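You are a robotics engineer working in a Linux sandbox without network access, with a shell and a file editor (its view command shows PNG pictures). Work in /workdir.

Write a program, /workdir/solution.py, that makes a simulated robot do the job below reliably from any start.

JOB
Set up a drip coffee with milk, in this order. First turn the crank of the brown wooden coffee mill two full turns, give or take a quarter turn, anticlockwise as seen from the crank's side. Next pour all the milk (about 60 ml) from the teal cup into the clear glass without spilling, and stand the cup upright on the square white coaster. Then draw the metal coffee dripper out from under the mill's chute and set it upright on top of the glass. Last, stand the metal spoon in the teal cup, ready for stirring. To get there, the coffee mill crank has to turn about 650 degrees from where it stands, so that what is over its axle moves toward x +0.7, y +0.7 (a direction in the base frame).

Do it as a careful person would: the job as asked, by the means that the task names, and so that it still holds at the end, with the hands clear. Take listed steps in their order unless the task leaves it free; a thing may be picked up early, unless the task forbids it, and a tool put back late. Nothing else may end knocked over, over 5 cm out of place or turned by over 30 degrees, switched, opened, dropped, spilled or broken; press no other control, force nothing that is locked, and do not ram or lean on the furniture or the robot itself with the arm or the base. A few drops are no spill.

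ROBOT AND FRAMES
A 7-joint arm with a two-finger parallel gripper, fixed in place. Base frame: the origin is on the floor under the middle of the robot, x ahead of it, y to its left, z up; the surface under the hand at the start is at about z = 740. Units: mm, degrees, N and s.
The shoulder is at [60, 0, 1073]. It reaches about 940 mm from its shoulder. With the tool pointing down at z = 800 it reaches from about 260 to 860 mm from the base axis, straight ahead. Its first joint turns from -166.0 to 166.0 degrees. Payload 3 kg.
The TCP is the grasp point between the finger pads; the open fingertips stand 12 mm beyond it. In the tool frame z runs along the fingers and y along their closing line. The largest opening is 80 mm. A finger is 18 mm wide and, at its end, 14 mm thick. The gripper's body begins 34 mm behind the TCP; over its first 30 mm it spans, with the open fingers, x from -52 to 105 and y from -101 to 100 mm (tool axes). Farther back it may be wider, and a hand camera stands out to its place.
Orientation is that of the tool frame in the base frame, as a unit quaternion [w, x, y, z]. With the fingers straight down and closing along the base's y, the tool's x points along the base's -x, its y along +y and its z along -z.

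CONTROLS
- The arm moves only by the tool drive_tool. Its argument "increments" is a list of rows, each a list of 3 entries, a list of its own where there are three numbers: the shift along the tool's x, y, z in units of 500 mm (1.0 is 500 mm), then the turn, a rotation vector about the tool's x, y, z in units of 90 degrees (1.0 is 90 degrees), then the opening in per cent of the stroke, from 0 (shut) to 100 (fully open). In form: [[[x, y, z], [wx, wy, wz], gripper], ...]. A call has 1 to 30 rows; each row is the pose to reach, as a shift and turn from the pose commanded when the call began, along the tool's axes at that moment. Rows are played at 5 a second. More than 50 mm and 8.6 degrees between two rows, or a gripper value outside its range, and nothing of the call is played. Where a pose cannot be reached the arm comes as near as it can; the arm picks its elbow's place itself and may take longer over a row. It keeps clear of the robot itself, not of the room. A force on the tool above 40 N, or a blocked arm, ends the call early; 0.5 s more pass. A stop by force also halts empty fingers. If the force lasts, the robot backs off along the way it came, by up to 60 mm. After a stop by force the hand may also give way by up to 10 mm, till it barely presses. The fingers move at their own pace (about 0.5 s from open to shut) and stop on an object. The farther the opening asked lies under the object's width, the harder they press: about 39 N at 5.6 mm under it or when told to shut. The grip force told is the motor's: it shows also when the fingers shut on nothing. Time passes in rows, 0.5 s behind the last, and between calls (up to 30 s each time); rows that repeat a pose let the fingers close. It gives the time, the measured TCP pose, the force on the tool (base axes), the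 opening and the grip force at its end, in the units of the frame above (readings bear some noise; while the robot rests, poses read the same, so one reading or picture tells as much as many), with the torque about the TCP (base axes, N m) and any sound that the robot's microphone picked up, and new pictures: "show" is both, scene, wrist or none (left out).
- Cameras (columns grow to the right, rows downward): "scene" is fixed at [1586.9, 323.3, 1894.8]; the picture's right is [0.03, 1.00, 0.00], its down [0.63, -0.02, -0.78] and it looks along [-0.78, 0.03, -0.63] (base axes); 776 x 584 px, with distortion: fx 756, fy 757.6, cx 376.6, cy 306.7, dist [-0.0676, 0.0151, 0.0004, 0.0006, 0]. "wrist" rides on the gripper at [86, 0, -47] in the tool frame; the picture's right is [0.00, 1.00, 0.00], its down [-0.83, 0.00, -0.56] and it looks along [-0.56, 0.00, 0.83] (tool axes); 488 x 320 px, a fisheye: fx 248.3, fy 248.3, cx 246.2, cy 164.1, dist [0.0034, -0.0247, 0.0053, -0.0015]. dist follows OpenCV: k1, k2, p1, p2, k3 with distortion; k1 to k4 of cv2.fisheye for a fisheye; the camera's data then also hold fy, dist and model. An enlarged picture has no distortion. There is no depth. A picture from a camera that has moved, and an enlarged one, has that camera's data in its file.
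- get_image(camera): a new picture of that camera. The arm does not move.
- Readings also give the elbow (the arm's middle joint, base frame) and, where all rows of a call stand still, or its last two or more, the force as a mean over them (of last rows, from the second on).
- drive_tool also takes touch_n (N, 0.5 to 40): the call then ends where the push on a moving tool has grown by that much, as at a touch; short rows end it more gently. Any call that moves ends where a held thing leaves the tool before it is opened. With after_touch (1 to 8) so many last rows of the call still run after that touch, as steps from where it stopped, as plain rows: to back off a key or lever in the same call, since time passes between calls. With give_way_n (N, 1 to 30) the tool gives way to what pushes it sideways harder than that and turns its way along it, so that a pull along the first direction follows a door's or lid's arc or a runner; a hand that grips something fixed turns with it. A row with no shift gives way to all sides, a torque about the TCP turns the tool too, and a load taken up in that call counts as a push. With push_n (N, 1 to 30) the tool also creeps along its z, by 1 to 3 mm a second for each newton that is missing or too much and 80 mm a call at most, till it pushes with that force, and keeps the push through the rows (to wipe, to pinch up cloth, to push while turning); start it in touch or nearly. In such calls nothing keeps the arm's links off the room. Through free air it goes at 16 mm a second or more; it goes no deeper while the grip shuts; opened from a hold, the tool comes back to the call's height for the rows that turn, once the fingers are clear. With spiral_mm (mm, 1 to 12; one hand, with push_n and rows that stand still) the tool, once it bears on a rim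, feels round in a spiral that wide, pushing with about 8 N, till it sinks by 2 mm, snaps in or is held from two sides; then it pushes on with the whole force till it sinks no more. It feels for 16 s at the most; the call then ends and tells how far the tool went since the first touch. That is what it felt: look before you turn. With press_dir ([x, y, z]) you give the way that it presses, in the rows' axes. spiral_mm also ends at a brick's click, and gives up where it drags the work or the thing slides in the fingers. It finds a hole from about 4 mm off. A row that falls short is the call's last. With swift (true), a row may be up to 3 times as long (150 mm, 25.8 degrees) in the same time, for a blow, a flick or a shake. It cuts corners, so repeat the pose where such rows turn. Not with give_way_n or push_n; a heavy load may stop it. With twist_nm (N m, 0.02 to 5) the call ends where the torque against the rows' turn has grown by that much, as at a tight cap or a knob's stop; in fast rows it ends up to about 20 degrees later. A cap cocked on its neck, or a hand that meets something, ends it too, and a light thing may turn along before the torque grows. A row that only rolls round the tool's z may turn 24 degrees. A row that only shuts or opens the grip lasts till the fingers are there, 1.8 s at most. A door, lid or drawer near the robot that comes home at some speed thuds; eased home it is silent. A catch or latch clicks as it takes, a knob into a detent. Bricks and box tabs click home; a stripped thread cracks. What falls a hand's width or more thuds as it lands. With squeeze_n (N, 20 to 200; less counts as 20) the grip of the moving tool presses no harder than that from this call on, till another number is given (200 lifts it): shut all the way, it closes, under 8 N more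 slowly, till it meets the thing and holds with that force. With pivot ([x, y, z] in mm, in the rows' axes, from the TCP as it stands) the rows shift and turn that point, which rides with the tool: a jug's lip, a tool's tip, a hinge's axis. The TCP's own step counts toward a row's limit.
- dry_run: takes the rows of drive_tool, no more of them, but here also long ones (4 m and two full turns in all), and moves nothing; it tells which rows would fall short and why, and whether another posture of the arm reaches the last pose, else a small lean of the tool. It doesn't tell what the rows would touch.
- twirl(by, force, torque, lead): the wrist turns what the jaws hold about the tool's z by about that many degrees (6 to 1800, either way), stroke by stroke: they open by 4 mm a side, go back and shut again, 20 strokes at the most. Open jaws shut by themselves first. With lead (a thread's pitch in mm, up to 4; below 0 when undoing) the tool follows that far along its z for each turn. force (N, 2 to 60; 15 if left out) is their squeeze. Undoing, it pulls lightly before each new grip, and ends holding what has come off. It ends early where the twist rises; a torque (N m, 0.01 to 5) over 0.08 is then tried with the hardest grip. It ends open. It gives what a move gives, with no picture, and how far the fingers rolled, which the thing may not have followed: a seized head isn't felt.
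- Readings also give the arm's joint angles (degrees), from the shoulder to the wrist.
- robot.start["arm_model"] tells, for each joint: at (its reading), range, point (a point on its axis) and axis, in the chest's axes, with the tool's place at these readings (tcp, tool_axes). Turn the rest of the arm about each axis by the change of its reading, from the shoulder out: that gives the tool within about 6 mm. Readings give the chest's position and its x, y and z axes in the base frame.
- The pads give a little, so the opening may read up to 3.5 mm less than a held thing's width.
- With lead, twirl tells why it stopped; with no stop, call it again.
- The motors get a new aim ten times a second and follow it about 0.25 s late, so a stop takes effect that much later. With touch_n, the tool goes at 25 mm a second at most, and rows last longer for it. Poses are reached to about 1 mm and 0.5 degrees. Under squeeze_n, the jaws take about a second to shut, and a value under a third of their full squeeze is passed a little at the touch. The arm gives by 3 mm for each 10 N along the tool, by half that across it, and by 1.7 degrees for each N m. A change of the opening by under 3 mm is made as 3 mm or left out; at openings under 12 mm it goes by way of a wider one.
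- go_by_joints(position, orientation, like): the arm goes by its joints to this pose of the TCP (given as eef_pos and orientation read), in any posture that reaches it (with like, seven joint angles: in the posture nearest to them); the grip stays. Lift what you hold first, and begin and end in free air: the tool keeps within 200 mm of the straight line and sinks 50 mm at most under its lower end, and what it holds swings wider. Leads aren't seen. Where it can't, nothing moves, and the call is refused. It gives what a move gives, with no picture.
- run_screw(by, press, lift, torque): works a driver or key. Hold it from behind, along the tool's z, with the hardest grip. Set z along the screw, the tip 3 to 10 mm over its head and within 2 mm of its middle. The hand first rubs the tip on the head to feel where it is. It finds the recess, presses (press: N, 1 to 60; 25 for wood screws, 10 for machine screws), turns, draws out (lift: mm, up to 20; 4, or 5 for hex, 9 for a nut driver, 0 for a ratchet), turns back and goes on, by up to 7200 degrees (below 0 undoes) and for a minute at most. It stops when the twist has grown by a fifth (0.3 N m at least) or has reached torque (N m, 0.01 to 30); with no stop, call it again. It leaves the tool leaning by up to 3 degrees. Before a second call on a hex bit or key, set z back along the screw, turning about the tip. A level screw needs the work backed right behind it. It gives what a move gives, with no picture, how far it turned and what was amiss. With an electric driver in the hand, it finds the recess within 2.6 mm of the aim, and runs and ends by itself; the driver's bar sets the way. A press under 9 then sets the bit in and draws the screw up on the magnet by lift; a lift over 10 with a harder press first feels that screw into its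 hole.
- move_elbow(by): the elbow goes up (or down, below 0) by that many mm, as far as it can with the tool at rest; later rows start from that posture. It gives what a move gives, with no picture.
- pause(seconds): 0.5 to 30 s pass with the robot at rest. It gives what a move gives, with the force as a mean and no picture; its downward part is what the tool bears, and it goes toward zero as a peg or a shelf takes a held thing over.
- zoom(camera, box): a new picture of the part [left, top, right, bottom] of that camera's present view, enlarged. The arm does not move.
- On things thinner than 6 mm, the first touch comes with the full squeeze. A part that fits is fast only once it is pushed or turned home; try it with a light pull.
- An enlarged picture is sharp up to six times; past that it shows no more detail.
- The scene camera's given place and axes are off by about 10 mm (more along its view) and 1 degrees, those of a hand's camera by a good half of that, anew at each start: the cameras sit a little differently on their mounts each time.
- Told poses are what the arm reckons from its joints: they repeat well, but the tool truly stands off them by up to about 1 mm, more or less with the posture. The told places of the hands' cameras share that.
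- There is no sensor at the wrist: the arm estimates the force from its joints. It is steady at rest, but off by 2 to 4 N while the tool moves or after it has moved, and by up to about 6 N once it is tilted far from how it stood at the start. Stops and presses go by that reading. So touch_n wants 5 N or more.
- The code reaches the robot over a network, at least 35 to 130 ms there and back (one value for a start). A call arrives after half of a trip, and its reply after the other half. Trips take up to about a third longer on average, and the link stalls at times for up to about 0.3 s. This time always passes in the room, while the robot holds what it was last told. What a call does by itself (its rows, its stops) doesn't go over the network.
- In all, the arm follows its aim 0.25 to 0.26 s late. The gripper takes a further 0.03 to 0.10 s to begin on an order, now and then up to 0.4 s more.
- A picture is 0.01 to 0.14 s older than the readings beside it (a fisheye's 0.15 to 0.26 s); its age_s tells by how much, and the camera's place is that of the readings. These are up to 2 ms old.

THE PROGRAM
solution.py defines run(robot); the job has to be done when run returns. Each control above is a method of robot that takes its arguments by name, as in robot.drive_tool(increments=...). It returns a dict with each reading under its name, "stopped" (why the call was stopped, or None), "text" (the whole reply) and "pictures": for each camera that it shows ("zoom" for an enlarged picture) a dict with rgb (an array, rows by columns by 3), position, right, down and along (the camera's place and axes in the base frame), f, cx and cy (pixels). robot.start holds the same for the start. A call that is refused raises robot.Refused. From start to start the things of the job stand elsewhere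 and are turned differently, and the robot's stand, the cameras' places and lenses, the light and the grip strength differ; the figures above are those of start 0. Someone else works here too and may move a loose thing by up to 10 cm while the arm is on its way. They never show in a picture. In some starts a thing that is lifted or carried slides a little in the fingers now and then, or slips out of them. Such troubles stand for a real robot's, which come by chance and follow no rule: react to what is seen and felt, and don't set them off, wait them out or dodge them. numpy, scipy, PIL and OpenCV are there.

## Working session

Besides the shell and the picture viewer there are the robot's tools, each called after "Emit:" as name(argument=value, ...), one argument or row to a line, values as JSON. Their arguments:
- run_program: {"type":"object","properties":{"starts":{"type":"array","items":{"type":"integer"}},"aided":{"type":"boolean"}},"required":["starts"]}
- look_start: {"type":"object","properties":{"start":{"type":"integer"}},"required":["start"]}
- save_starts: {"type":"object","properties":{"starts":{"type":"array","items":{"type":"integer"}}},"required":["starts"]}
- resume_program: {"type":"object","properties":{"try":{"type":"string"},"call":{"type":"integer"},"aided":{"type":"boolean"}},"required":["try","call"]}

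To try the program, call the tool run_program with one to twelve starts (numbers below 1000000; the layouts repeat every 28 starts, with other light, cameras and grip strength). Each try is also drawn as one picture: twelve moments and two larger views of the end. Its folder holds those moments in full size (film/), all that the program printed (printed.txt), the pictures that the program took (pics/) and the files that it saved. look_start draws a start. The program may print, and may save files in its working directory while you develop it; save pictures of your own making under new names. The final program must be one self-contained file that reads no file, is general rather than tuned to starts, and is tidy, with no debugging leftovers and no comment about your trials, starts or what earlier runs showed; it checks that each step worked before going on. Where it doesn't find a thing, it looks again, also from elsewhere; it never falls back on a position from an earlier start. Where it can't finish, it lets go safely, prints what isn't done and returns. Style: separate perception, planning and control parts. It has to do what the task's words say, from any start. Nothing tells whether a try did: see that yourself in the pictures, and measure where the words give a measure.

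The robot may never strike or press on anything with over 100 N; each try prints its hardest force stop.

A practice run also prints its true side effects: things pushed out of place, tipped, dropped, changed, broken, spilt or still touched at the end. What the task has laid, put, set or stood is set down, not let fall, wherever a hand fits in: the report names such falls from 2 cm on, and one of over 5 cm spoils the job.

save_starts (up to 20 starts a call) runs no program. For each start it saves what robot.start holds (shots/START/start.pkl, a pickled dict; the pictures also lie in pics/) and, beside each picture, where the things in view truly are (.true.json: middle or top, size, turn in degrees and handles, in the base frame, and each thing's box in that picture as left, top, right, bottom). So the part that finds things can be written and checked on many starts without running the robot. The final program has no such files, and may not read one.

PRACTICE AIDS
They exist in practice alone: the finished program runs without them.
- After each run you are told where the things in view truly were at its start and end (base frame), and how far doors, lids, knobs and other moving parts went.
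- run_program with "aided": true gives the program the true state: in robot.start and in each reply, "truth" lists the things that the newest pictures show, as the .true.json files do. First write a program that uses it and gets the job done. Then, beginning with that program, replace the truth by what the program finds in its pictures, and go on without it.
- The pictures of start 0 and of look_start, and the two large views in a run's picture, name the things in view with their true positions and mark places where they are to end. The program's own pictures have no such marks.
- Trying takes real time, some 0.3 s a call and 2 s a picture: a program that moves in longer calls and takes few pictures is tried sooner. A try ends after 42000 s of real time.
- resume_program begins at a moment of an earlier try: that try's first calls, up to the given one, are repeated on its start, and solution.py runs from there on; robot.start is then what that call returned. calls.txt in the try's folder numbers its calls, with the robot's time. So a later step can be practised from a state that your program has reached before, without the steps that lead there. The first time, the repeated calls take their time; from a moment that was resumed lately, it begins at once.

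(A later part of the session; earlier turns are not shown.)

Emit:
run_program(
  starts=[1,4,48,50,26,24,27,19],
  aided=true,
)

```text
start 1: the program ran to its end; ended at 675 s after 399 calls; force stops 0; side effects: none; picture: runs/023_start1/film.png
truly, at the start (base frame, mm): coffee mill crank middle [489.0, -205.0, 897.0], turned to 70.0 degrees (shut 0.0, open 360.0); tooth mug middle [235.0, -513.0, 790.0], turned -168.0 degrees; glass middle [280.0, -315.0, 788.0], turned 145.0 degrees; blank coaster middle [379.0, -530.0, 742.0], turned -80.0 degrees; coffee dripper middle [389.0, -233.0, 782.0], turned -135.0 degrees; spoon middle [106.0, -375.0, 745.0], turned -135.0 degrees; coffee mill hopper middle [400.0, -244.0, 930.0], turned to 0.0 degrees (shut 0.0, open 5.0); knitting machine needle ten middle [664.0, -117.0, 915.0], slid to -0.0 (shut 0.0, open 24.0); knitting machine crank middle [546.0, 48.0, 918.0], turned to 0.0 degrees (shut 0.0, open 360.0); knitting machine needle ring middle [651.0, -57.0, 897.0], turned to 0.0 degrees (shut 0.0, open 360.0); coffee mill middle [401.0, -246.0, 822.0], turned -135.0 degrees; knitting machine needle fourteen middle [711.0, -70.0, 915.0], slid to -0.0 (shut 0.0, open 24.0); knitting machine middle [683.0, -77.0, 852.0], turned 135.0 degrees; sugar pot lid middle [532.0, -274.0, 807.0], turned to -0.0 degrees (shut 0.0, open 100.0); sugar pot middle [530.0, -276.0, 771.0], turned 135.0 degrees; salt pot lid middle [603.0, -345.0, 807.0], turned to -0.0 degrees (shut 0.0, open 100.0)
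truly, at the end (base frame, mm): coffee mill crank middle [481.0, -194.0, 918.0], turned to 753.8 degrees (shut 0.0, open 360.0); tooth mug middle [381.0, -531.0, 794.0], turned -154.0 degrees; glass middle [280.0, -315.0, 788.0], turned 145.0 degrees; blank coaster middle [379.0, -530.0, 742.0], turned -80.0 degrees; coffee dripper middle [281.0, -316.0, 865.0], turned 80.0 degrees; spoon middle [397.0, -535.0, 816.0], turned 164.0 degrees; coffee mill hopper middle [402.0, -243.0, 930.0], turned to 0.0 degrees (shut 0.0, open 5.0); coffee mill middle [404.0, -245.0, 822.0], turned -136.0 degrees; lime press lever middle [522.0, -691.0, 1127.0], turned to -0.0 degrees (shut 0.0, open 63.0)
truly, parts that move: coffee mill crank turns from 0 (shut) to 360 (open) degrees: 70 at the start, 70 to 753.8 on the way, 753.8 at the end; coffee mill hopper turns from 0 (shut) to 5 (open) degrees: 0 at the start, 0 to 0 on the way, 0 at the end; knitting machine needle ten slides from 0 (shut) to 24 (open) mm: -0 at the start, -0 to -0 on the way, -0 at the end; knitting machine crank turns from 0 (shut) to 360 (open) degrees: 0 at the start, 0 to 0 on the way, 0 at the end; knitting machine needle ring turns from 0 (shut) to 360 (open) degrees: 0 at the start, 0 to 0 on the way, 0 at the end; knitting machine needle fourteen slides from 0 (shut) to 24 (open) mm: -0 at the start, -0 to -0 on the way, -0 at the end; sugar pot lid turns from 0 (shut) to 100 (open) degrees: -0 at the start, -0 to -0 on the way, -0 at the end; salt pot lid turns from 0 (shut) to 100 (open) degrees: -0 at the start, -0 to -0 on the way, -0 at the end
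NOTE in hand cup [  4.9  -1.1 -25.4] tilt 0 w 65.8 pic 32
While trying to pour the milk: the cup has slid in the fingers
The drip coffee is set up

start 4: the program ran to its end; ended at 631 s after 378 calls; force stops 0; side effects: none; picture: runs/023_start4/film.png
truly, at the start (base frame, mm): coffee mill crank middle [418.0, -205.0, 897.0], turned to 70.0 degrees (shut 0.0, open 360.0); tooth mug middle [94.0, -542.0, 790.0], turned 143.0 degrees; glass middle [323.0, -535.0, 788.0], turned -138.0 degrees; blank coaster middle [209.0, -383.0, 742.0], turned -11.0 degrees; coffee dripper middle [318.0, -233.0, 782.0], turned -135.0 degrees; spoon middle [35.0, -375.0, 745.0], turned -135.0 degrees; coffee mill hopper middle [329.0, -244.0, 930.0], turned to 0.0 degrees (shut 0.0, open 5.0); knitting machine needle five middle [522.0, -78.0, 915.0], slid to -0.0 (shut 0.0, open 24.0); knitting machine needle eleven middle [610.0, -111.0, 915.0], slid to -0.0 (shut 0.0, open 24.0); knitting machine needle ring middle [580.0, -56.0, 897.0], turned to 0.0 degrees (shut 0.0, open 360.0); knitting machine crank middle [476.0, 48.0, 918.0], turned to 0.0 degrees (shut 0.0, open 360.0); coffee mill middle [331.0, -246.0, 822.0], turned -135.0 degrees; sugar pot lid middle [461.0, -274.0, 807.0], turned to -0.0 degrees (shut 0.0, open 100.0); knitting machine middle [613.0, -77.0, 852.0], turned 135.0 degrees; salt pot lid middle [532.0, -345.0, 807.0], turned to -0.0 degrees (shut 0.0, open 100.0); sugar pot middle [460.0, -276.0, 771.0], turned 135.0 degrees
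truly, at the end (base frame, mm): coffee mill crank middle [412.0, -195.0, 917.0], turned to 755.0 degrees (shut 0.0, open 360.0); tooth mug middle [211.0, -380.0, 794.0], turned 10.0 degrees; glass middle [323.0, -535.0, 788.0], turned -138.0 degrees; blank coaster middle [209.0, -383.0, 742.0], turned -11.0 degrees; coffee dripper middle [323.0, -534.0, 865.0], turned -147.0 degrees; spoon middle [217.0, -363.0, 816.0], turned -114.0 degrees; lime press lever middle [455.0, -710.0, 1127.0], turned to -0.0 degrees (shut 0.0, open 63.0); lime press ram middle [442.0, -698.0, 974.0], slid to -0.0 (shut 0.0, open 49.0); coffee mill hopper middle [333.0, -243.0, 930.0], turned to 0.0 degrees (shut 0.0, open 5.0); lime press middle [435.0, -691.0, 883.0], turned 49.0 degrees
truly, parts that move: coffee mill crank turns from 0 (shut) to 360 (open) degrees: 70 at the start, 69.7 to 755 on the way, 755 at the end; coffee mill hopper turns from 0 (shut) to 5 (open) degrees: 0 at the start, 0 to 0 on the way, 0 at the end; knitting machine needle five slides from 0 (shut) to 24 (open) mm: -0 at the start, -0 to -0 on the way, -0 at the end; knitting machine needle eleven slides from 0 (shut) to 24 (open) mm: -0 at the start, -0 to -0 on the way, -0 at the end; knitting machine needle ring turns from 0 (shut) to 360 (open) degrees: 0 at the start, 0 to 0 on the way, 0 at the end; knitting machine crank turns from 0 (shut) to 360 (open) degrees: 0 at the start, 0 to 0 on the way, 0 at the end; sugar pot lid turns from 0 (shut) to 100 (open) degrees: -0 at the start, -0 to -0 on the way, -0 at the end; salt pot lid turns from 0 (shut) to 100 (open) degrees: -0 at the start, -0 to -0 on the way, -0 at the end
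NOTE posture 72 [-11. -18.   4. 172. -95.  44.  41.]
NOTE posture 73 [-11. -18.   3. 172. -95.  44.  41.]
NOTE posture 104 [-13. -18.   6. 172. -94.  44.  41.]
NOTE posture 105 [-13. -18.   6. 172. -94.  44.  41.]
NOTE find dripper 1 True score 0.38 shift 2.5 err [-3.   3.2  3. ] 0 pic 54 call 258
NOTE find dripper 1 True score 0.32 shift 1.4 err [-1.7  3.8  3. ] 0 pic 55 call 262
NOTE in hand dripper [-1.  -3.7 10.3] tilt 8 w 61.2 pic 56
While trying to set the dripper on the glass: the dripper has slid in the fingers
The drip coffee is set up

start 48: the program ran to its end; ended at 581 s after 344 calls; force stops 0; side effects: none; picture: runs/023_start48/film.png
truly, at the start (base frame, mm): coffee mill crank middle [311.0, 524.0, 897.0], turned to 70.0 degrees (shut 0.0, open 360.0); tooth mug middle [556.0, 386.0, 790.0], turned -88.0 degrees; glass middle [684.0, 329.0, 788.0], turned -26.0 degrees; blank coaster middle [723.0, 222.0, 742.0], turned 57.0 degrees; coffee dripper middle [339.0, 424.0, 782.0], turned -45.0 degrees; spoon middle [481.0, 141.0, 745.0], turned -45.0 degrees; coffee mill hopper middle [350.0, 435.0, 930.0], turned to 0.0 degrees (shut 0.0, open 5.0)
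truly, at the end (base frame, mm): coffee mill crank middle [301.0, 517.0, 917.0], turned to 754.7 degrees (shut 0.0, open 360.0); tooth mug middle [724.0, 226.0, 794.0], turned -92.0 degrees; glass middle [684.0, 329.0, 788.0], turned -27.0 degrees; blank coaster middle [723.0, 222.0, 742.0], turned 57.0 degrees; coffee dripper middle [685.0, 327.0, 865.0], turned -81.0 degrees; spoon middle [730.0, 242.0, 816.0], turned -111.0 degrees; lime press lever middle [797.0, 557.0, 1127.0], turned to -0.0 degrees (shut 0.0, open 63.0); lime press ram middle [785.0, 544.0, 974.0], slid to -0.0 (shut 0.0, open 49.0); coffee mill hopper middle [349.0, 438.0, 930.0], turned to 0.0 degrees (shut 0.0, open 5.0); noodle pot middle [792.0, 28.0, 880.0], turned 45.0 degrees; lime press middle [778.0, 537.0, 883.0], turned 135.0 degrees
truly, parts that move: coffee mill crank turns from 0 (shut) to 360 (open) degrees: 70 at the start, 70 to 754.7 on the way, 754.7 at the end; coffee mill hopper turns from 0 (shut) to 5 (open) degrees: 0 at the start, 0 to 0 on the way, 0 at the end; sunday lid turns from 0 (shut) to 95 (open) degrees: -0 at the start, -0 to -0 on the way, -0 at the end; sugar pot lid turns from 0 (shut) to 100 (open) degrees: -0 at the start, -0 to -0 on the way, -0 at the end; saturday lid turns from 0 (shut) to 95 (open) degrees: -0 at the start, -0 to -0 on the way, -0 at the end; knitting machine needle six slides from 0 (shut) to 24 (open) mm: -0 at the start, -0 to -0 on the way, -0 at the end; knitting machine needle five slides from 0 (shut) to 24 (open) mm: -0 at the start, -0 to -0 on the way, -0 at the end; knitting machine needle four slides from 0 (shut) to 24 (open) mm: -0 at the start, -0 to -0 on the way, -0 at the end
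NOTE posture 170 [ -42.   92.   75.  106.   18.   20. -152.]
The drip coffee is set up

start 50: the program ran to its end; ended at 1053 s after 633 calls; force stops 0; side effects: none; picture: runs/023_start50/film.png
truly, at the start (base frame, mm): coffee mill crank middle [311.0, 524.0, 897.0], turned to 70.0 degrees (shut 0.0, open 360.0); tooth mug middle [617.0, 210.0, 790.0], turned -109.0 degrees; glass middle [507.0, 255.0, 788.0], turned -158.0 degrees; blank coaster middle [678.0, 363.0, 742.0], turned 25.0 degrees; coffee dripper middle [339.0, 424.0, 782.0], turned -45.0 degrees; spoon middle [481.0, 141.0, 745.0], turned -45.0 degrees; coffee mill hopper middle [350.0, 435.0, 930.0], turned to 0.0 degrees (shut 0.0, open 5.0); coffee mill middle [352.0, 437.0, 822.0], turned -45.0 degrees
truly, at the end (base frame, mm): coffee mill crank middle [299.0, 516.0, 918.0], turned to 754.0 degrees (shut 0.0, open 360.0); tooth mug middle [682.0, 365.0, 794.0], turned -34.0 degrees; glass middle [507.0, 255.0, 788.0], turned -157.0 degrees; blank coaster middle [678.0, 363.0, 742.0], turned 25.0 degrees; coffee dripper middle [516.0, 249.0, 865.0], turned -57.0 degrees; spoon middle [286.0, 299.0, 741.0], turned -12.0 degrees; coffee mill hopper middle [349.0, 438.0, 930.0], turned to 0.0 degrees (shut 0.0, open 5.0); knitting machine crank middle [58.0, 582.0, 918.0], turned to 0.0 degrees (shut 0.0, open 360.0); knitting machine needle four middle [167.0, 624.0, 915.0], slid to -0.0 (shut 0.0, open 24.0); knitting machine needle three middle [149.0, 625.0, 915.0], slid to -0.0 (shut 0.0, open 24.0); knitting machine needle five middle [184.0, 628.0, 915.0], slid to -0.0 (shut 0.0, open 24.0); knitting machine needle two middle [133.0, 631.0, 915.0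], slid to -0.0 (shut 0.0, open 24.0); knitting machine needle six middle [200.0, 636.0, 915.0], slid to -0.0 (shut 0.0, open 24.0); knitting machine needle one middle [119.0, 642.0, 915.0], slid to -0.0 (shut 0.0, open 24.0); knitting machine needle seven middle [212.0, 649.0, 915.0], slid to -0.0 (shut 0.0, open 24.0); coffee mill middle [351.0, 439.0, 822.0], turned -46.0 degrees
truly, parts that move: coffee mill crank turns from 0 (shut) to 360 (open) degrees: 70 at the start, 69.9 to 754 on the way, 754 at the end; coffee mill hopper turns from 0 (shut) to 5 (open) degrees: 0 at the start, 0 to 0 on the way, 0 at the end; lime press lever turns from 0 (shut) to 63 (open) degrees: -0 at the start, -0 to -0 on the way, -0 at the end; lime press ram slides from 0 (shut) to 49 (open) mm: -0 at the start, -0 to -0 on the way, -0 at the end; sunday lid turns from 0 (shut) to 95 (open) degrees: -0 at the start, -0 to -0 on the way, -0 at the end; saturday lid turns from 0 (shut) to 95 (open) degrees: -0 at the start, -0 to -0 on the way, -0 at the end; friday lid turns from 0 (shut) to 95 (open) degrees: -0 at the start, -0 to -0 on the way, -0 at the end; knitting machine needle six slides from 0 (shut) to 24 (open) mm: -0 at the start, -0 to -0 on the way, -0 at the end
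 1. ] 0 pic 75 call 356
NOTE find dripper 1 True score 0.42 shift 2.2 err [-1.3  7.   1. ] 0 pic 76 call 360
NOTE in hand dripper [ 3.3 -5.1  5.3] tilt 6 w 61.6 pic 77
NOTE in hand dripper [ 8.3 -5.9  7.2] tilt 6 w 61.6 pic 78
NOTE in hand dripper [ 8.3 -5.9  7.2] tilt 6 w 61.6 pic 79
NOTE in hand dripper [ 8.  -6.9  7.2] tilt 6 w 61.6 pic 80
NOTE in hand dripper [ 8.  -6.9  7.2] tilt 6 w 61.6 pic 81
While trying to stand the spoon in the cup: stopped in row 4: the held thing left the tool; the commanded pose is now the measured one
NOTE plan take the spoon cost 65.0 aim [-160.   52.] call 431
While trying to stand the spoon in the cup: stopped in row 3: the held thing left the tool; the commanded pose is now the measured one
While trying to stand the spoon in the cup: stopped in row 3: the held thing left the tool; the commanded pose is now the measured one
NOTE find spoon 2 True score 0.57 shift 21.5 err [-2.8  1.1 15. ] 0.5 pic 114 call 524
NOTE find spoon 1 True score 0.51 shift 1.4 err [-3.3  1.2 15. ] -0.7 pic 115 call 529
NOTE find spoon 1 True score 0.55 shift 226.7 err [104.8  -4.3  15. ] 17.5 pic 116 call 533
While trying to stand the spoon in the cup: the spoon has been moved
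NOTE find spoon 2 True score 0.56 shift 225.7 err [-2.2  2.2 15. ] -0.5 pic 120 call 549
NOTE find spoon 1 True score 0.51 shift 2.5 err [-4.3  1.3 15. ] -0.7 pic 121 call 554
NOTE find spoon 1 True score 0.54 shift 227.5 err [104.7  -3.8  15. ] 18.0 pic 122 call 558
While trying to stand the spoon in the cup: the spoon has been moved
NOTE find spoon 2 True score 0.55 shift 225.7 err [-2.3  1.6 15. ] 0.3 pic 126 call 574
NOTE find spoon 1 True score 0.51 shift 2.1 err [-3.9  1.5 15. ] -0.7 pic 127 call 579
NOTE find spoon 1 True score 0.55 shift 227.9 err [105.3  -4.9  15. ] 17.0 pic 128 call 583
While trying to stand the spoon in the cup: the spoon has been moved
NOTE find spoon 2 True score 0.53 shift 226.8 err [-2.6  1.2 15. ] 0.8 pic 132 call 599
NOTE find spoon 1 True score 0.53 shift 2.3 err [-3.6  1.  15. ] -0.7 pic 133 call 604
NOTE find spoon 1 True score 0.53 shift 229.2 err [104.9 -14.3  15. ] 8.0 pic 134 call 608
While trying to stand the spoon in the cup: the spoon has been moved
NOTE find spoon 2 True score 0.56 shift 227.9 err [-2.1  2.2 15. ] -0.5 pic 138 call 624
NOTE find spoon 1 True score 0.52 shift 228.4 err [103.6 -21.9  15. ] 0.3 pic 139 call 629
While trying to stand the spoon in the cup: the spoon has been moved
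Not done: stand the spoon in the cup

start 26: the program ran to its end; ended at 648 s after 381 calls; force stops 0; side effects: none; picture: runs/023_start26/film.png
truly, at the start (base frame, mm): coffee mill crank middle [240.0, 595.0, 897.0], turned to 70.0 degrees (shut 0.0, open 360.0); tooth mug middle [628.0, 331.0, 790.0], turned -82.0 degrees; glass middle [404.0, 320.0, 788.0], turned -50.0 degrees; blank coaster middle [553.0, 424.0, 742.0], turned 174.0 degrees; coffee dripper middle [269.0, 495.0, 782.0], turned -45.0 degrees; spoon middle [410.0, 212.0, 745.0], turned -45.0 degrees; coffee mill hopper middle [279.0, 506.0, 930.0], turned to 0.0 degrees (shut 0.0, open 5.0); coffee mill middle [281.0, 507.0, 822.0], turned -45.0 degrees; knitting machine needle six middle [129.0, 707.0, 915.0], slid to -0.0 (shut 0.0, open 24.0); knitting machine needle five middle [114.0, 699.0, 915.0], slid to -0.0 (shut 0.0, open 24.0); knitting machine needle seven middle [142.0, 719.0, 915.0], slid to -0.0 (shut 0.0, open 24.0); knitting machine needle four middle [96.0, 695.0, 915.0], slid to -0.0 (shut 0.0, open 24.0); knitting machine needle eight middle [150.0, 735.0, 915.0], slid to -0.0 (shut 0.0, open 24.0); knitting machine needle three middle [79.0, 696.0, 915.0], slid to -0.0 (shut 0.0, open 24.0); knitting machine needle nine middle [154.0, 752.0, 915.0], slid to -0.0 (shut 0.0, open 24.0); knitting machine needle two middle [62.0, 702.0, 915.0], slid to -0.0 (shut 0.0, open 24.0)
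truly, at the end (base frame, mm): coffee mill crank middle [230.0, 586.0, 917.0], turned to 755.0 degrees (shut 0.0, open 360.0); tooth mug middle [552.0, 428.0, 794.0], turned -81.0 degrees; glass middle [404.0, 320.0, 788.0], turned -50.0 degrees; blank coaster middle [553.0, 424.0, 742.0], turned 174.0 degrees; coffee dripper middle [405.0, 319.0, 865.0], turned -89.0 degrees; spoon middle [544.0, 444.0, 816.0], turned -64.0 degrees; coffee mill hopper middle [279.0, 507.0, 930.0], turned to 0.0 degrees (shut 0.0, open 5.0); lime press lever middle [727.0, 628.0, 1127.0], turned to -0.0 degrees (shut 0.0, open 63.0); coffee mill middle [281.0, 509.0, 822.0], turned -46.0 degrees
truly, parts that move: coffee mill crank turns from 0 (shut) to 360 (open) degrees: 70 at the start, 68.8 to 755 on the way, 755 at the end; coffee mill hopper turns from 0 (shut) to 5 (open) degrees: 0 at the start, 0 to 0 on the way, 0 at the end; knitting machine needle six slides from 0 (shut) to 24 (open) mm: -0 at the start, -0 to -0 on the way, -0 at the end; knitting machine needle five slides from 0 (shut) to 24 (open) mm: -0 at the start, -0 to -0 on the way, -0 at the end; knitting machine needle seven slides from 0 (shut) to 24 (open) mm: -0 at the start, -0 to -0 on the way, -0 at the end; knitting machine needle four slides from 0 (shut) to 24 (open) mm: -0 at the start, -0 to -0 on the way, -0 at the end; knitting machine needle eight slides from 0 (shut) to 24 (open) mm: -0 at the start, -0 to -0 on the way, -0 at the end; knitting machine needle three slides from 0 (shut) to 24 (open) mm: -0 at the start, -0 to -0 on the way, -0 at the end
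The drip coffee is set up

start 24: the program ran to its end; ended at 623 s after 343 calls; force stops 0; side effects: none; picture: runs/023_start24/film.png
truly, at the start (base frame, mm): coffee mill crank middle [346.0, 560.0, 897.0], turned to 70.0 degrees (shut 0.0, open 360.0); tooth mug middle [431.0, 323.0, 790.0], turned 115.0 degrees; glass middle [743.0, 383.0, 788.0], turned -25.0 degrees; blank coaster middle [700.0, 228.0, 742.0], turned -114.0 degrees; coffee dripper middle [375.0, 460.0, 782.0], turned -45.0 degrees; spoon middle [516.0, 177.0, 745.0], turned -45.0 degrees; coffee mill hopper middle [385.0, 470.0, 930.0], turned to 0.0 degrees (shut 0.0, open 5.0)
truly, at the end (base frame, mm): coffee mill crank middle [334.0, 550.0, 919.0], turned to 750.6 degrees (shut 0.0, open 360.0); tooth mug middle [701.0, 230.0, 794.0], turned 39.0 degrees; glass middle [743.0, 383.0, 788.0], turned -25.0 degrees; blank coaster middle [700.0, 228.0, 742.0], turned -114.0 degrees; coffee dripper middle [745.0, 382.0, 865.0], turned -76.0 degrees; spoon middle [706.0, 246.0, 816.0], turned -110.0 degrees; lime press lever middle [833.0, 592.0, 1127.0], turned to -0.0 degrees (shut 0.0, open 63.0); lime press ram middle [820.0, 580.0, 974.0], slid to -0.0 (shut 0.0, open 49.0); lime press middle [813.0, 573.0, 883.0], turned 135.0 degrees; coffee mill hopper middle [384.0, 473.0, 930.0], turned to 0.0 degrees (shut 0.0, open 5.0)
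truly, parts that move: coffee mill crank turns from 0 (shut) to 360 (open) degrees: 70 at the start, 69.6 to 750.6 on the way, 750.6 at the end; coffee mill hopper turns from 0 (shut) to 5 (open) degrees: 0 at the start, 0 to 0 on the way, 0 at the end; knitting machine crank turns from 0 (shut) to 360 (open) degrees: 0 at the start, 0 to 0 on the way, 0 at the end; sugar pot lid turns from 0 (shut) to 100 (open) degrees: -0 at the start, -0 to -0 on the way, -0 at the end; knitting machine needle five slides from 0 (shut) to 24 (open) mm: -0 at the start, -0 to -0 on the way, -0 at the end; knitting machine needle four slides from 0 (shut) to 24 (open) mm: -0 at the start, -0 to -0 on the way, -0 at the end; knitting machine needle six slides from 0 (shut) to 24 (open) mm: -0 at the start, -0 to -0 on the way, -0 at the end; knitting machine needle three slides from 0 (shut) to 24 (open) mm: -0 at the start, -0 to -0 on the way, -0 at the end
The drip coffee is set up

start 27: the program ran to its end; ended at 706 s after 411 calls; force stops 0; side effects: none; picture: runs/023_start27/film.png
truly, at the start (base frame, mm): coffee mill crank middle [240.0, 454.0, 897.0], turned to 70.0 degrees (shut 0.0, open 360.0); tooth mug middle [545.0, 134.0, 790.0], turned 161.0 degrees; glass middle [410.0, 188.0, 788.0], turned 90.0 degrees; blank coaster middle [509.0, 321.0, 742.0], turned -109.0 degrees; coffee dripper middle [269.0, 354.0, 782.0], turned -45.0 degrees; spoon middle [410.0, 71.0, 745.0], turned -45.0 degrees; coffee mill hopper middle [279.0, 364.0, 930.0], turned to 0.0 degrees (shut 0.0, open 5.0); coffee mill middle [281.0, 366.0, 822.0], turned -45.0 degrees; sugar pot lid middle [310.0, 497.0, 807.0], turned to -0.0 degrees (shut 0.0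, open 100.0); salt pot lid middle [380.0, 567.0, 807.0], turned to -0.0 degrees (shut 0.0, open 100.0); sunday lid middle [406.0, 383.0, 764.0], turned to -0.0 degrees (shut 0.0, open 95.0); saturday lid middle [430.0, 407.0, 764.0], turned to -0.0 degrees (shut 0.0, open 95.0); friday lid middle [454.0, 431.0, 764.0], turned to -0.0 degrees (shut 0.0, open 95.0); sugar pot middle [311.0, 495.0, 771.0], turned -135.0 degrees; thursday lid middle [479.0, 455.0, 764.0], turned to -0.0 degrees (shut 0.0, open 95.0); wednesday lid middle [503.0, 479.0, 764.0], turned to -0.0 degrees (shut 0.0, open 95.0)
truly, at the end (base frame, mm): coffee mill crank middle [229.0, 445.0, 919.0], turned to 749.6 degrees (shut 0.0, open 360.0); tooth mug middle [510.0, 322.0, 794.0], turned 1.0 degrees; glass middle [410.0, 188.0, 788.0], turned 90.0 degrees; blank coaster middle [509.0, 321.0, 742.0], turned -109.0 degrees; coffee dripper middle [412.0, 187.0, 865.0], turned -127.0 degrees; spoon middle [504.0, 338.0, 816.0], turned -69.0 degrees; coffee mill hopper middle [279.0, 367.0, 930.0], turned to 0.0 degrees (shut 0.0, open 5.0); lime press lever middle [727.0, 486.0, 1127.0], turned to -0.0 degrees (shut 0.0, open 63.0); coffee mill middle [281.0, 369.0, 822.0], turned -47.0 degrees
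truly, parts that move: coffee mill crank turns from 0 (shut) to 360 (open) degrees: 70 at the start, 68.8 to 749.6 on the way, 749.6 at the end; coffee mill hopper turns from 0 (shut) to 5 (open) degrees: 0 at the start, 0 to 0 on the way, 0 at the end; sugar pot lid turns from 0 (shut) to 100 (open) degrees: -0 at the start, -0 to -0 on the way, -0 at the end; salt pot lid turns from 0 (shut) to 100 (open) degrees: -0 at the start, -0 to -0 on the way, -0 at the end; sunday lid turns from 0 (shut) to 95 (open) degrees: -0 at the start, -0 to -0 on the way, -0 at the end; saturday lid turns from 0 (shut) to 95 (open) degrees: -0 at the start, -0 to -0 on the way, -0 at the end; friday lid turns from 0 (shut) to 95 (open) degrees: -0 at the start, -0 to -0 on the way, -0 at the end; thursday lid turns from 0 (shut) to 95 (open) degrees: -0 at the start, -0 to -0 on the way, -0 at the end
NOTE crank 4 None true 70.0 score 0.00 mill 0.38 [1.2 1.4 0. ] -0.3 pic 14
NOTE refused go_by_joints it found no way there; nothing moved [121. -18.  23. 152. -49. 102. -38.] from [ 41.  24.  -1.  71. -10. 113. -22.]
NOTE refused go_by_joints it found no way there; nothing moved [121. -18.  23. 152. -49. 102. -38.] from [108. -15.  -0. 120.  -0.  70. -38.]
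NOTE refused go_by_joints it found no way there; nothing moved [121.  -6.  31. 142. -46. 113. -31.] from [108. -15.  -0. 120.  -0.  70. -38.]
NOTE refused go_by_joints it found no way there; nothing moved [120. -15.   0. 120.   0.  70. -31.] from [108. -15.  -0. 120.   0.  70. -38.]
NOTE in hand spoon [-0.2 -1.2 -8.1] tilt 7 w 9.9 pic 85
NOTE in hand spoon [-1.5  5.4 -6.2] tilt 82 w 9.9 pic 87
The drip coffee is set up

start 19: the program ran to its end; ended at 701 s after 407 calls; force stops 0; side effects: none; picture: runs/023_start19/film.png
truly, at the start (base frame, mm): coffee mill crank middle [205.0, 489.0, 897.0], turned to 70.0 degrees (shut 0.0, open 360.0); tooth mug middle [333.0, 247.0, 790.0], turned 130.0 degrees; glass middle [534.0, 342.0, 788.0], turned 20.0 degrees; blank coaster middle [589.0, 165.0, 742.0], turned -55.0 degrees; coffee dripper middle [233.0, 389.0, 782.0], turned -45.0 degrees; spoon middle [375.0, 106.0, 745.0], turned -45.0 degrees; coffee mill hopper middle [244.0, 400.0, 930.0], turned to 0.0 degrees (shut 0.0, open 5.0); noodle pot middle [686.0, -7.0, 880.0], turned 45.0 degrees; coffee mill middle [246.0, 401.0, 822.0], turned -45.0 degrees
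truly, at the end (base frame, mm): coffee mill crank middle [194.0, 481.0, 918.0], turned to 754.1 degrees (shut 0.0, open 360.0); tooth mug middle [591.0, 167.0, 794.0], turned 148.0 degrees; glass middle [534.0, 342.0, 788.0], turned 20.0 degrees; blank coaster middle [589.0, 165.0, 742.0], turned -55.0 degrees; coffee dripper middle [535.0, 341.0, 865.0], turned -142.0 degrees; spoon middle [596.0, 183.0, 816.0], turned -110.0 degrees; lime press lever middle [691.0, 522.0, 1127.0], turned to -0.0 degrees (shut 0.0, open 63.0); lime press ram middle [679.0, 509.0, 974.0], slid to -0.0 (shut 0.0, open 49.0); coffee mill hopper middle [243.0, 402.0, 930.0], turned to 0.0 degrees (shut 0.0, open 5.0); lime press middle [672.0, 502.0, 883.0], turned 135.0 degrees
truly, parts that move: coffee mill crank turns from 0 (shut) to 360 (open) degrees: 70 at the start, 69.8 to 754.1 on the way, 754.1 at the end; coffee mill hopper turns from 0 (shut) to 5 (open) degrees: 0 at the start, 0 to 0 on the way, 0 at the end; lime press lever turns from 0 (shut) to 63 (open) degrees: -0 at the start, -0 to -0 on the way, -0 at the end; lime press ram slides from 0 (shut) to 49 (open) mm: -0 at the start, -0 to -0 on the way, -0 at the end; sunday lid turns from 0 (shut) to 95 (open) degrees: -0 at the start, -0 to -0 on the way, -0 at the end; sugar pot lid turns from 0 (shut) to 100 (open) degrees: -0 at the start, -0 to -0 on the way, -0 at the end; saturday lid turns from 0 (shut) to 95 (open) degrees: -0 at the start, -0 to -0 on the way, -0 at the end; friday lid turns from 0 (shut) to 95 (open) degrees: -0 at the start, -0 to -0 on the way, -0 at the end
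NOTE in hand cup [  6.7  -6.4 -24.7] tilt 2 w 65.8 pic 28
While trying to pour the milk: the cup has slid in the fingers
NOTE truly moved spoon [375. 106. 745.] [471.  80. 745.] call 349 tcp [312. 169. 785.]
While trying to stand the spoon in the cup: the spoon has been moved
The drip coffee is set up
```

```bash
cd /workdir && ls && ls runs | tail -20 && wc -l src/*.py && cat runs/023_start50/dev.txt | head -150
```

```text
dev
pics
runs
shots
solution.py
src
start0
tab.py
019_start5
019_start7
020_start1
021_start0
021_start1
021_start10
021_start20
021_start22
021_start4
021_start5
021_start7
022_start4
023_start1
023_start19
023_start24
023_start26
023_start27
023_start4
023_start48
023_start50
  214 src/a_head.py
  101 src/b1_view.py
  141 src/b2_find.py
  113 src/b3_room.py
  180 src/b4_scene.py
  481 src/c_plan.py
  448 src/d_control.py
 1678 total
== survey call 0 pic 0 0s
   sketch True 14s ('mill', array([ 0.1, -3.3,  0. ]), 45.0) ('cup', array([-1.9,  1.5,  0. ]), 0) ('glass', array([-0.4,  2. ,  0. ]), 0)
   sketch True 159s ('mill', array([-2.4,  3.5,  0. ]), 45.0) ('cup', array([-0.9,  2. ,  0. ]), 0) ('glass', array([-0.4,  2. ,  0. ]), 0)
   crank 11 70 true 70.0 score 0.43 mill 0.36 [-2.1  2.4  0. ] 0.0 pic 10
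   survey True 195s ('mill', array([-2.1,  2.4,  0. ]), 0.0) ('cup', array([-0.9,  2. ,  0. ]), 0) ('glass', array([-0.4,  2. ,  0. ]), 0) ('dripper', array([-1.7,  2.8,  0. ]), 0) ('coaster', array([0.9, 2.9, 0. ]), 0) ('spoon', array([-0.9,  3. ,  0. ]), 0.5)
== grind call 33 pic 11 480s
   crank 4 70 true 70.0 score 0.50 mill 0.38 [-1.5  1.5  0. ] -0.2 pic 14
   plan take the knob cost 15.6 aim [-45.  58.] call 45
   crank 1 70 true 70.0 score 0.47 mill 0.20 [-1.5  1.5  0. ] -0.2 pic 15
   crank 7 70 true 70.0 score 0.51 mill 0.32 [-1.5  1.5  0. ] -0.2 pic 15
== grind call 112 pic 16 955s
   crank 4 35 true 754.0 score 0.49 mill 0.38 [-0.9  1.   0. ] -0.2 pic 19
== empty_cup call 125 pic 20 996s
   find coaster 2 True score 0.93 shift 0.4 err [0.6 3.  0. ] 0 pic 21 call 131
   find cup 2 True score 0.66 shift 1.7 err [0.6 2.8 0. ] 0 pic 23 call 137
   find glass 2 True score 0.84 shift 1.0 err [-0.1  3.   0. ] 0 pic 25 call 143
   plan take the cup cost 5.0 aim [-70. 157.] call 143
   find cup 1 True score 0.69 shift 1.6 err [0.1 1.2 0. ] 0 pic 26 call 148
   find cup 1 True score 0.68 shift 1.6 err [-0.9  2.5  0. ] 0 pic 27 call 152
   in hand cup [ 0.3 -2.9 -0. ] tilt 0 w 68.0 pic 28
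   plan bring the cup to the glass cost 3.9 aim [-70. 157.] call 158
   in hand cup [ 0.9 -2.7  0.6] tilt 0 w 68.0 pic 29
   in hand cup [ 0.9 -2.7 -0.4] tilt 0 w 68.0 pic 30
   find glass 1 True score 0.68 shift 1.8 err [-0.6  1.2  0. ] 0 pic 30 call 163
   in hand cup [ 1.1 -3.3 -2.5] tilt 39 w 67.8 pic 31
   in hand cup [ 1.1 -3.3 -2.4] tilt 39 w 67.6 pic 32
   find glass 1 True score 0.66 shift 0.6 err [-0.4  1.8  0. ] 0 pic 32 call 168
   plan bring the cup to the coaster cost 2.8 aim [ 6. 52.] call 173
NOTE in hand cup [8.9 0.1 0. ] tilt 2 w 65.2 pic 33
   in hand cup [ 3.4 -0.4  0.3] tilt 2 w 65.2 pic 34
   find coaster 1 True score 0.89 shift 2.5 err [-0.5  0.8  0. ] 0 pic 34 call 178
   in hand cup [ 3.6 -0.3 -0.3] tilt 2 w 65.2 pic 35
   in hand cup [ 3.6 -0.3 -0.3] tilt 2 w 65.2 pic 36
   find coaster 1 True score 0.84 shift 1.0 err [0.4 1.2 0. ] 0 pic 36 call 183
  STOP 186 stopped in row 12: the force on the tool changed by as much as was ask [670. 364. 830.] [-0.  0.  2.]
== empty_cup call 188 pic 37 2365s
   find coaster 2 True score 0.89 shift 1.7 err [0.5 2.9 0. ] 0 pic 38 call 195
   find cup 2 True score 0.85 shift 5.2 err [0.2 3.1 0. ] 0 pic 40 call 201
   shows_milk False 0s
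== cap_glass call 201 pic 41 2901s
   find dripper 2 True score 0.66 shift 0.6 err [-1.  2.  0.] 0 pic 42 call 207
   find glass 2 True score 0.53 shift 1.1 err [0.1 2.8 0. ] 0 pic 44 call 213
   shows_milk True 0s
   find spoon 2 True score 0.65 shift 1.8 err [0.4 3.1 0. ] 0.0 pic 46 call 219
   plan take the dripper cost 12.8 aim [-6.  5.] call 219
   find dripper 1 True score 0.58 shift 2.4 err [-2.5  0.   0. ] 0 pic 47 call 224
   find dripper 1 True score 0.61 shift 1.3 err [-1.3  0.5  0. ] 0 pic 48 call 228
   in hand dripper [3.1 0.3 0.5] tilt 0 w 62.4 pic 49
  STOP 237 stopped in row 7: the force on the tool changed by as much as was aske [390. 241. 800.] [ 0. -2.  0.]
== cap_glass call 239 pic 50 4489s
   find dripper 2 True score 0.58 shift 8.3 err [1.3 3.1 2. ] 0 pic 51 call 246
   find glass 2 True score 0.51 shift 0.2 err [0.1 3.  0. ] 0 pic 53 call 252
   shows_milk True 0s
   plan take the dripper cost 3.8 aim [-20.  66.] call 252
   find dripper 1 True score 0.51 shift 3.8 err [-2.4  3.8  2. ] 0 pic 54 call 257
NOTE find dripper 1 True score 0.43 shift 2.0 err [-2.4  5.8  2. ] 0 pic 55 call 261
   in hand dripper [ 4.2 -3.7  5.3] tilt 5 w 64.3 pic 56
PRINT While trying to set the dripper on the glass: the dripper has slid in the fingers
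== recover call 269 pic 57 5177s
== cap_glass call 272 pic 57 5232s
NOTE find dripper 2 True score 0.56 shift 10.2 err [-1.   5.5  2. ] 0 pic 58 call 279
   find glass 2 True score 0.55 shift 0.5 err [-0.4  3.   0. ] 0 pic 60 call 285
   shows_milk True 0s
   plan take the dripper cost 3.9 aim [-20.  66.] call 285
NOTE find dripper 1 True score 0.49 shift 3.2 err [-3.7  3.8  2. ] 0 pic 61 call 290
NOTE find dripper 1 True score 0.45 shift 2.1 err [-3.   5.8  2. ] 0 pic 62 call 294
   in hand dripper [ 4.1 -3.5  5.4] tilt 5 w 64.3 pic 63
PRINT While trying to set the dripper on the glass: the dripper has slid in the fingers
== recover call 302 pic 64 5801s
== cap_glass call 305 pic 64 5847s
   find dripper 2 True score 0.58 shift 14.2 err [0.8 2.9 2. ] 0 pic 65 call 312
   find glass 2 True score 0.53 shift 0.8 err [0.4 2.8 0. ] 0 pic 67 call 318
   shows_milk True 0s
   plan take the dripper cost 4.1 aim [-20.  66.] call 318
NOTE find dripper 1 True score 0.49 shift 4.7 err [-3.7  4.2  2. ] 0 pic 68 call 323
NOTE find dripper 1 True score 0.45 shift 2.1 err [-2.7  6.   2. ] 0 pic 69 call 327
NOTE in hand dripper [ 3.8 -4.1  5.8] tilt 5 w 64.3 pic 70
PRINT While trying to set the dripper on the glass: the dripper has slid in the fingers
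== recover call 335 pic 71 6467s
== cap_glass call 338 pic 71 6477s
NOTE find dripper 2 True score 0.56 shift 8.2 err [0.8 5.2 1. ] 0 pic 72 call 345
   find glass 2 True score 0.58 shift 0.5 err [-0.1  2.8  0. ] 0 pic 74 call 351
   shows_milk True 0s
   plan take the dripper cost 4.3 aim [-20.  66.] call 351
NOTE find dripper 1 True score 0.48 shift 2.7 err [-1.9  4.9  1. ] 0 pic 75 call 356
NOTE find dripper 1 True score 0.42 shift 2.2 err [-1.3  7.   1. ] 0 pic 76 call 360
NOTE in hand dripper [ 3.3 -5.1  5.3] tilt 6 w 61.6 pic 77
   plan bring the dripper to the glass cost 2.2 aim [-20.  66.] call 366
NOTE in hand dripper [ 8.3 -5.9  7.2] tilt 6 w 61.6 pic 78
NOTE in hand dripper [ 8.3 -5.9  7.2] tilt 6 w 61.6 pic 79
   find glass 1 True score 0.49 shift 1.8 err [-0.1  1.   0. ] 0 pic 79 call 371
NOTE in hand dripper [ 8.  -6.9  7.2] tilt 6 w 61.6 pic 80
NOTE in hand dripper [ 8.  -6.9  7.2] tilt 6 w 61.6 pic 81
   find glass 1 True score 0.48 shift 0.6 err [0.4 0.8 0. ] 0 pic 81 call 376
  STOP 379 stopped in row 14: the force on the tool changed by as much as was ask [512. 253. 878.] [-1. -2. -0.]
== cap_glass call 381 pic 82 6677s
   find dripper 2 True score 0.83 shift 9.9 err [-0.4  2.4  0. ] 0 pic 83 call 388
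== stand_spoon call 388 pic 84 6708s
   find cup 2 True score 0.85 shift 0.3 err [0.  2.9 0. ] 0 pic 85 call 394
   find spoon 2 True score 0.64 shift 0.6 err [0.8 2.7 0. ] -0.0 pic 87 call 400
   plan take the spoon cost 14.4 aim [160.  70.] call 400
   find spoon 1 True score 0.73 shift 2.0 err [1.3 0.7 0. ] -0.0 pic 88 call 405
   find spoon 1 True score 0.78 shift 0.0 err [1.3 0.7 0. ] 0.0 pic 89 call 409
   in hand spoon [-0.  -0.4 -0.4] tilt 0 w 9.9 pic 90
  STOP 415 stopped in row 4: the held thing left the tool; the commanded pose is  [492. 132. 836.] [-0. -1.  1.]
PRINT While trying to stand the spoon in the cup: stopped in row 4: the held thing left the tool; the commanded pose is now the measured one
== recover call 415 pic 91 6803s
== stand_spoon call 418 pic 91 6812s
   find cup 2 True score 0.84 shift 0.7 err [-0.7  2.8  0. ] 0 pic 92 call 425
   find spoon 2 True score 0.64 shift 4.0 err [-0.5  2.5  0. ] 0.3 pic 94 call 431
NOTE plan take the spoon cost 65.0 aim [-160.   52.] call 431
   find spoon 1 True score 0.76 shift 2.6 err [0.7 0.2 0. ] 0.3 pic 95 call 436
   find spoon 1 True score 0.81 shift 1.7 err [-0.5  1.3  0. ] 0.0 pic 96 call 440
  STOP 444 stopped in row 3: the held thing left the tool; the commanded pose is  [494. 128. 781.] [-0. -2. -0.]
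PRINT While trying to stand the spoon in the cup: stopped in row 3: the held thing left the tool; the commanded pose is now the measured one
== recover call 444 pic 97 6946s
== stand_spoon call 447 pic 97 6956s
   find cup 2 True score 0.85 shift 1.8 err [0.5 1.5 0. ] 0 pic 98 call 454
   find spoon 2 True score 0.62 shift 5.7 err [0.5 2.3 0. ] -0.2 pic 100 call 460
   plan take the spoon cost 12.4 aim [160.  70.] call 460
   find spoon 1 True score 0.72 shift 1.8 err [0.6 0.7 0. ] -0.5 pic 101 call 465
   find spoon 1 True score 0.75 shift 0.0 err [0.6 0.7 0. ] -0.5 pic 102 call 469
   in hand spoon [-0.8 -0.5  0.4] tilt 0 w 9.9 pic 103
  STOP 478 stopped in row 10: the force on the tool changed by as much as was ask [354. 283. 757.] [-1.  0.  2.]
== stand_spoon call 480 pic 104 7145s
   find cup 2 True score 0.85 shift 1.5 err [0.1 3.  0. ] 0 pic 105 call 487
   find spoon 2 True score 0.72 shift 2.5 err [-0.8  3.   0. ] -0.3 pic 107 call 493
   plan take the spoon cost 4.2 aim [-44. 129.] call 493
   find spoon 1 True score 0.72 shift 1.9 err [-2.1  1.6  0. ] -0.2 pic 108 call 498
   find spoon 1 True score 0.76 shift 0.0 err [-2.1  1.6  0. ] -0.3 pic 109 call 502
   in hand spoon [ 2.1 -1.3 -0.3] tilt 0 w 10.1 pic 110
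   plan bring the spoon to the cup cost 1.3 aim [-44. 129.] call 507
  STOP 508 stopped in row 3: the held thing left the tool; the commanded pose is  [247. 321. 835.] [-1. -1. -0.]
PRINT While trying to stand the spoon in the cup: stopped in row 3: the held thing left the tool; the commanded pose is now the measured one
== recover call 508 pic 111 7268s
== stand_spoon call 511 pic 111 7279s
   find cup 2 True score 0.83 shift 0.8 err [-0.6  2.7  0. ] 0 pic 112 call 518
NOTE find spoon 2 True score 0.57 shift 21.5 err [-2.8  1.1 15. ] 0.5 pic 114 call 524
   plan take the spoon cost 2.1 aim [-44. 129.] call 524
NOTE find spoon 1 True score 0.51 shift 1.4 err [-3.3  1.2 15. ] -0.7 pic 115 call 529
NOTE find spoon 1 True score 0.55 shift 226.7 err [104.8  -4.3  15. ] 17.5 pic 116 call 533
PRINT While trying to stand the spoon in the cup: the spoon has been moved
== recover call 533 pic 117 7402s
== stand_spoon call 536 pic 117 7412s
   find cup 2 True score 0.84 shift 1.6 err [0.6 1.7 0. ] 0 pic 118 call 543
NOTE find spoon 2 True score 0.56 shift 225.7 err [-2.2  2.2 15. ] -0.5 pic 120 call 549
   plan take the spoon cost 2.0 aim [-44. 129.] call 549
NOTE find spoon 1 True score 0.51 shift 2.5 err [-4.3  1.3 15. ] -0.7 pic 121 call 554
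NOTE find spoon 1 True score 0.54 shift 227.5 err [104.7  -3.8  15. ] 18.0 pic 122 call 558
PRINT While trying to stand the spoon in the cup: the spoon has been moved
```

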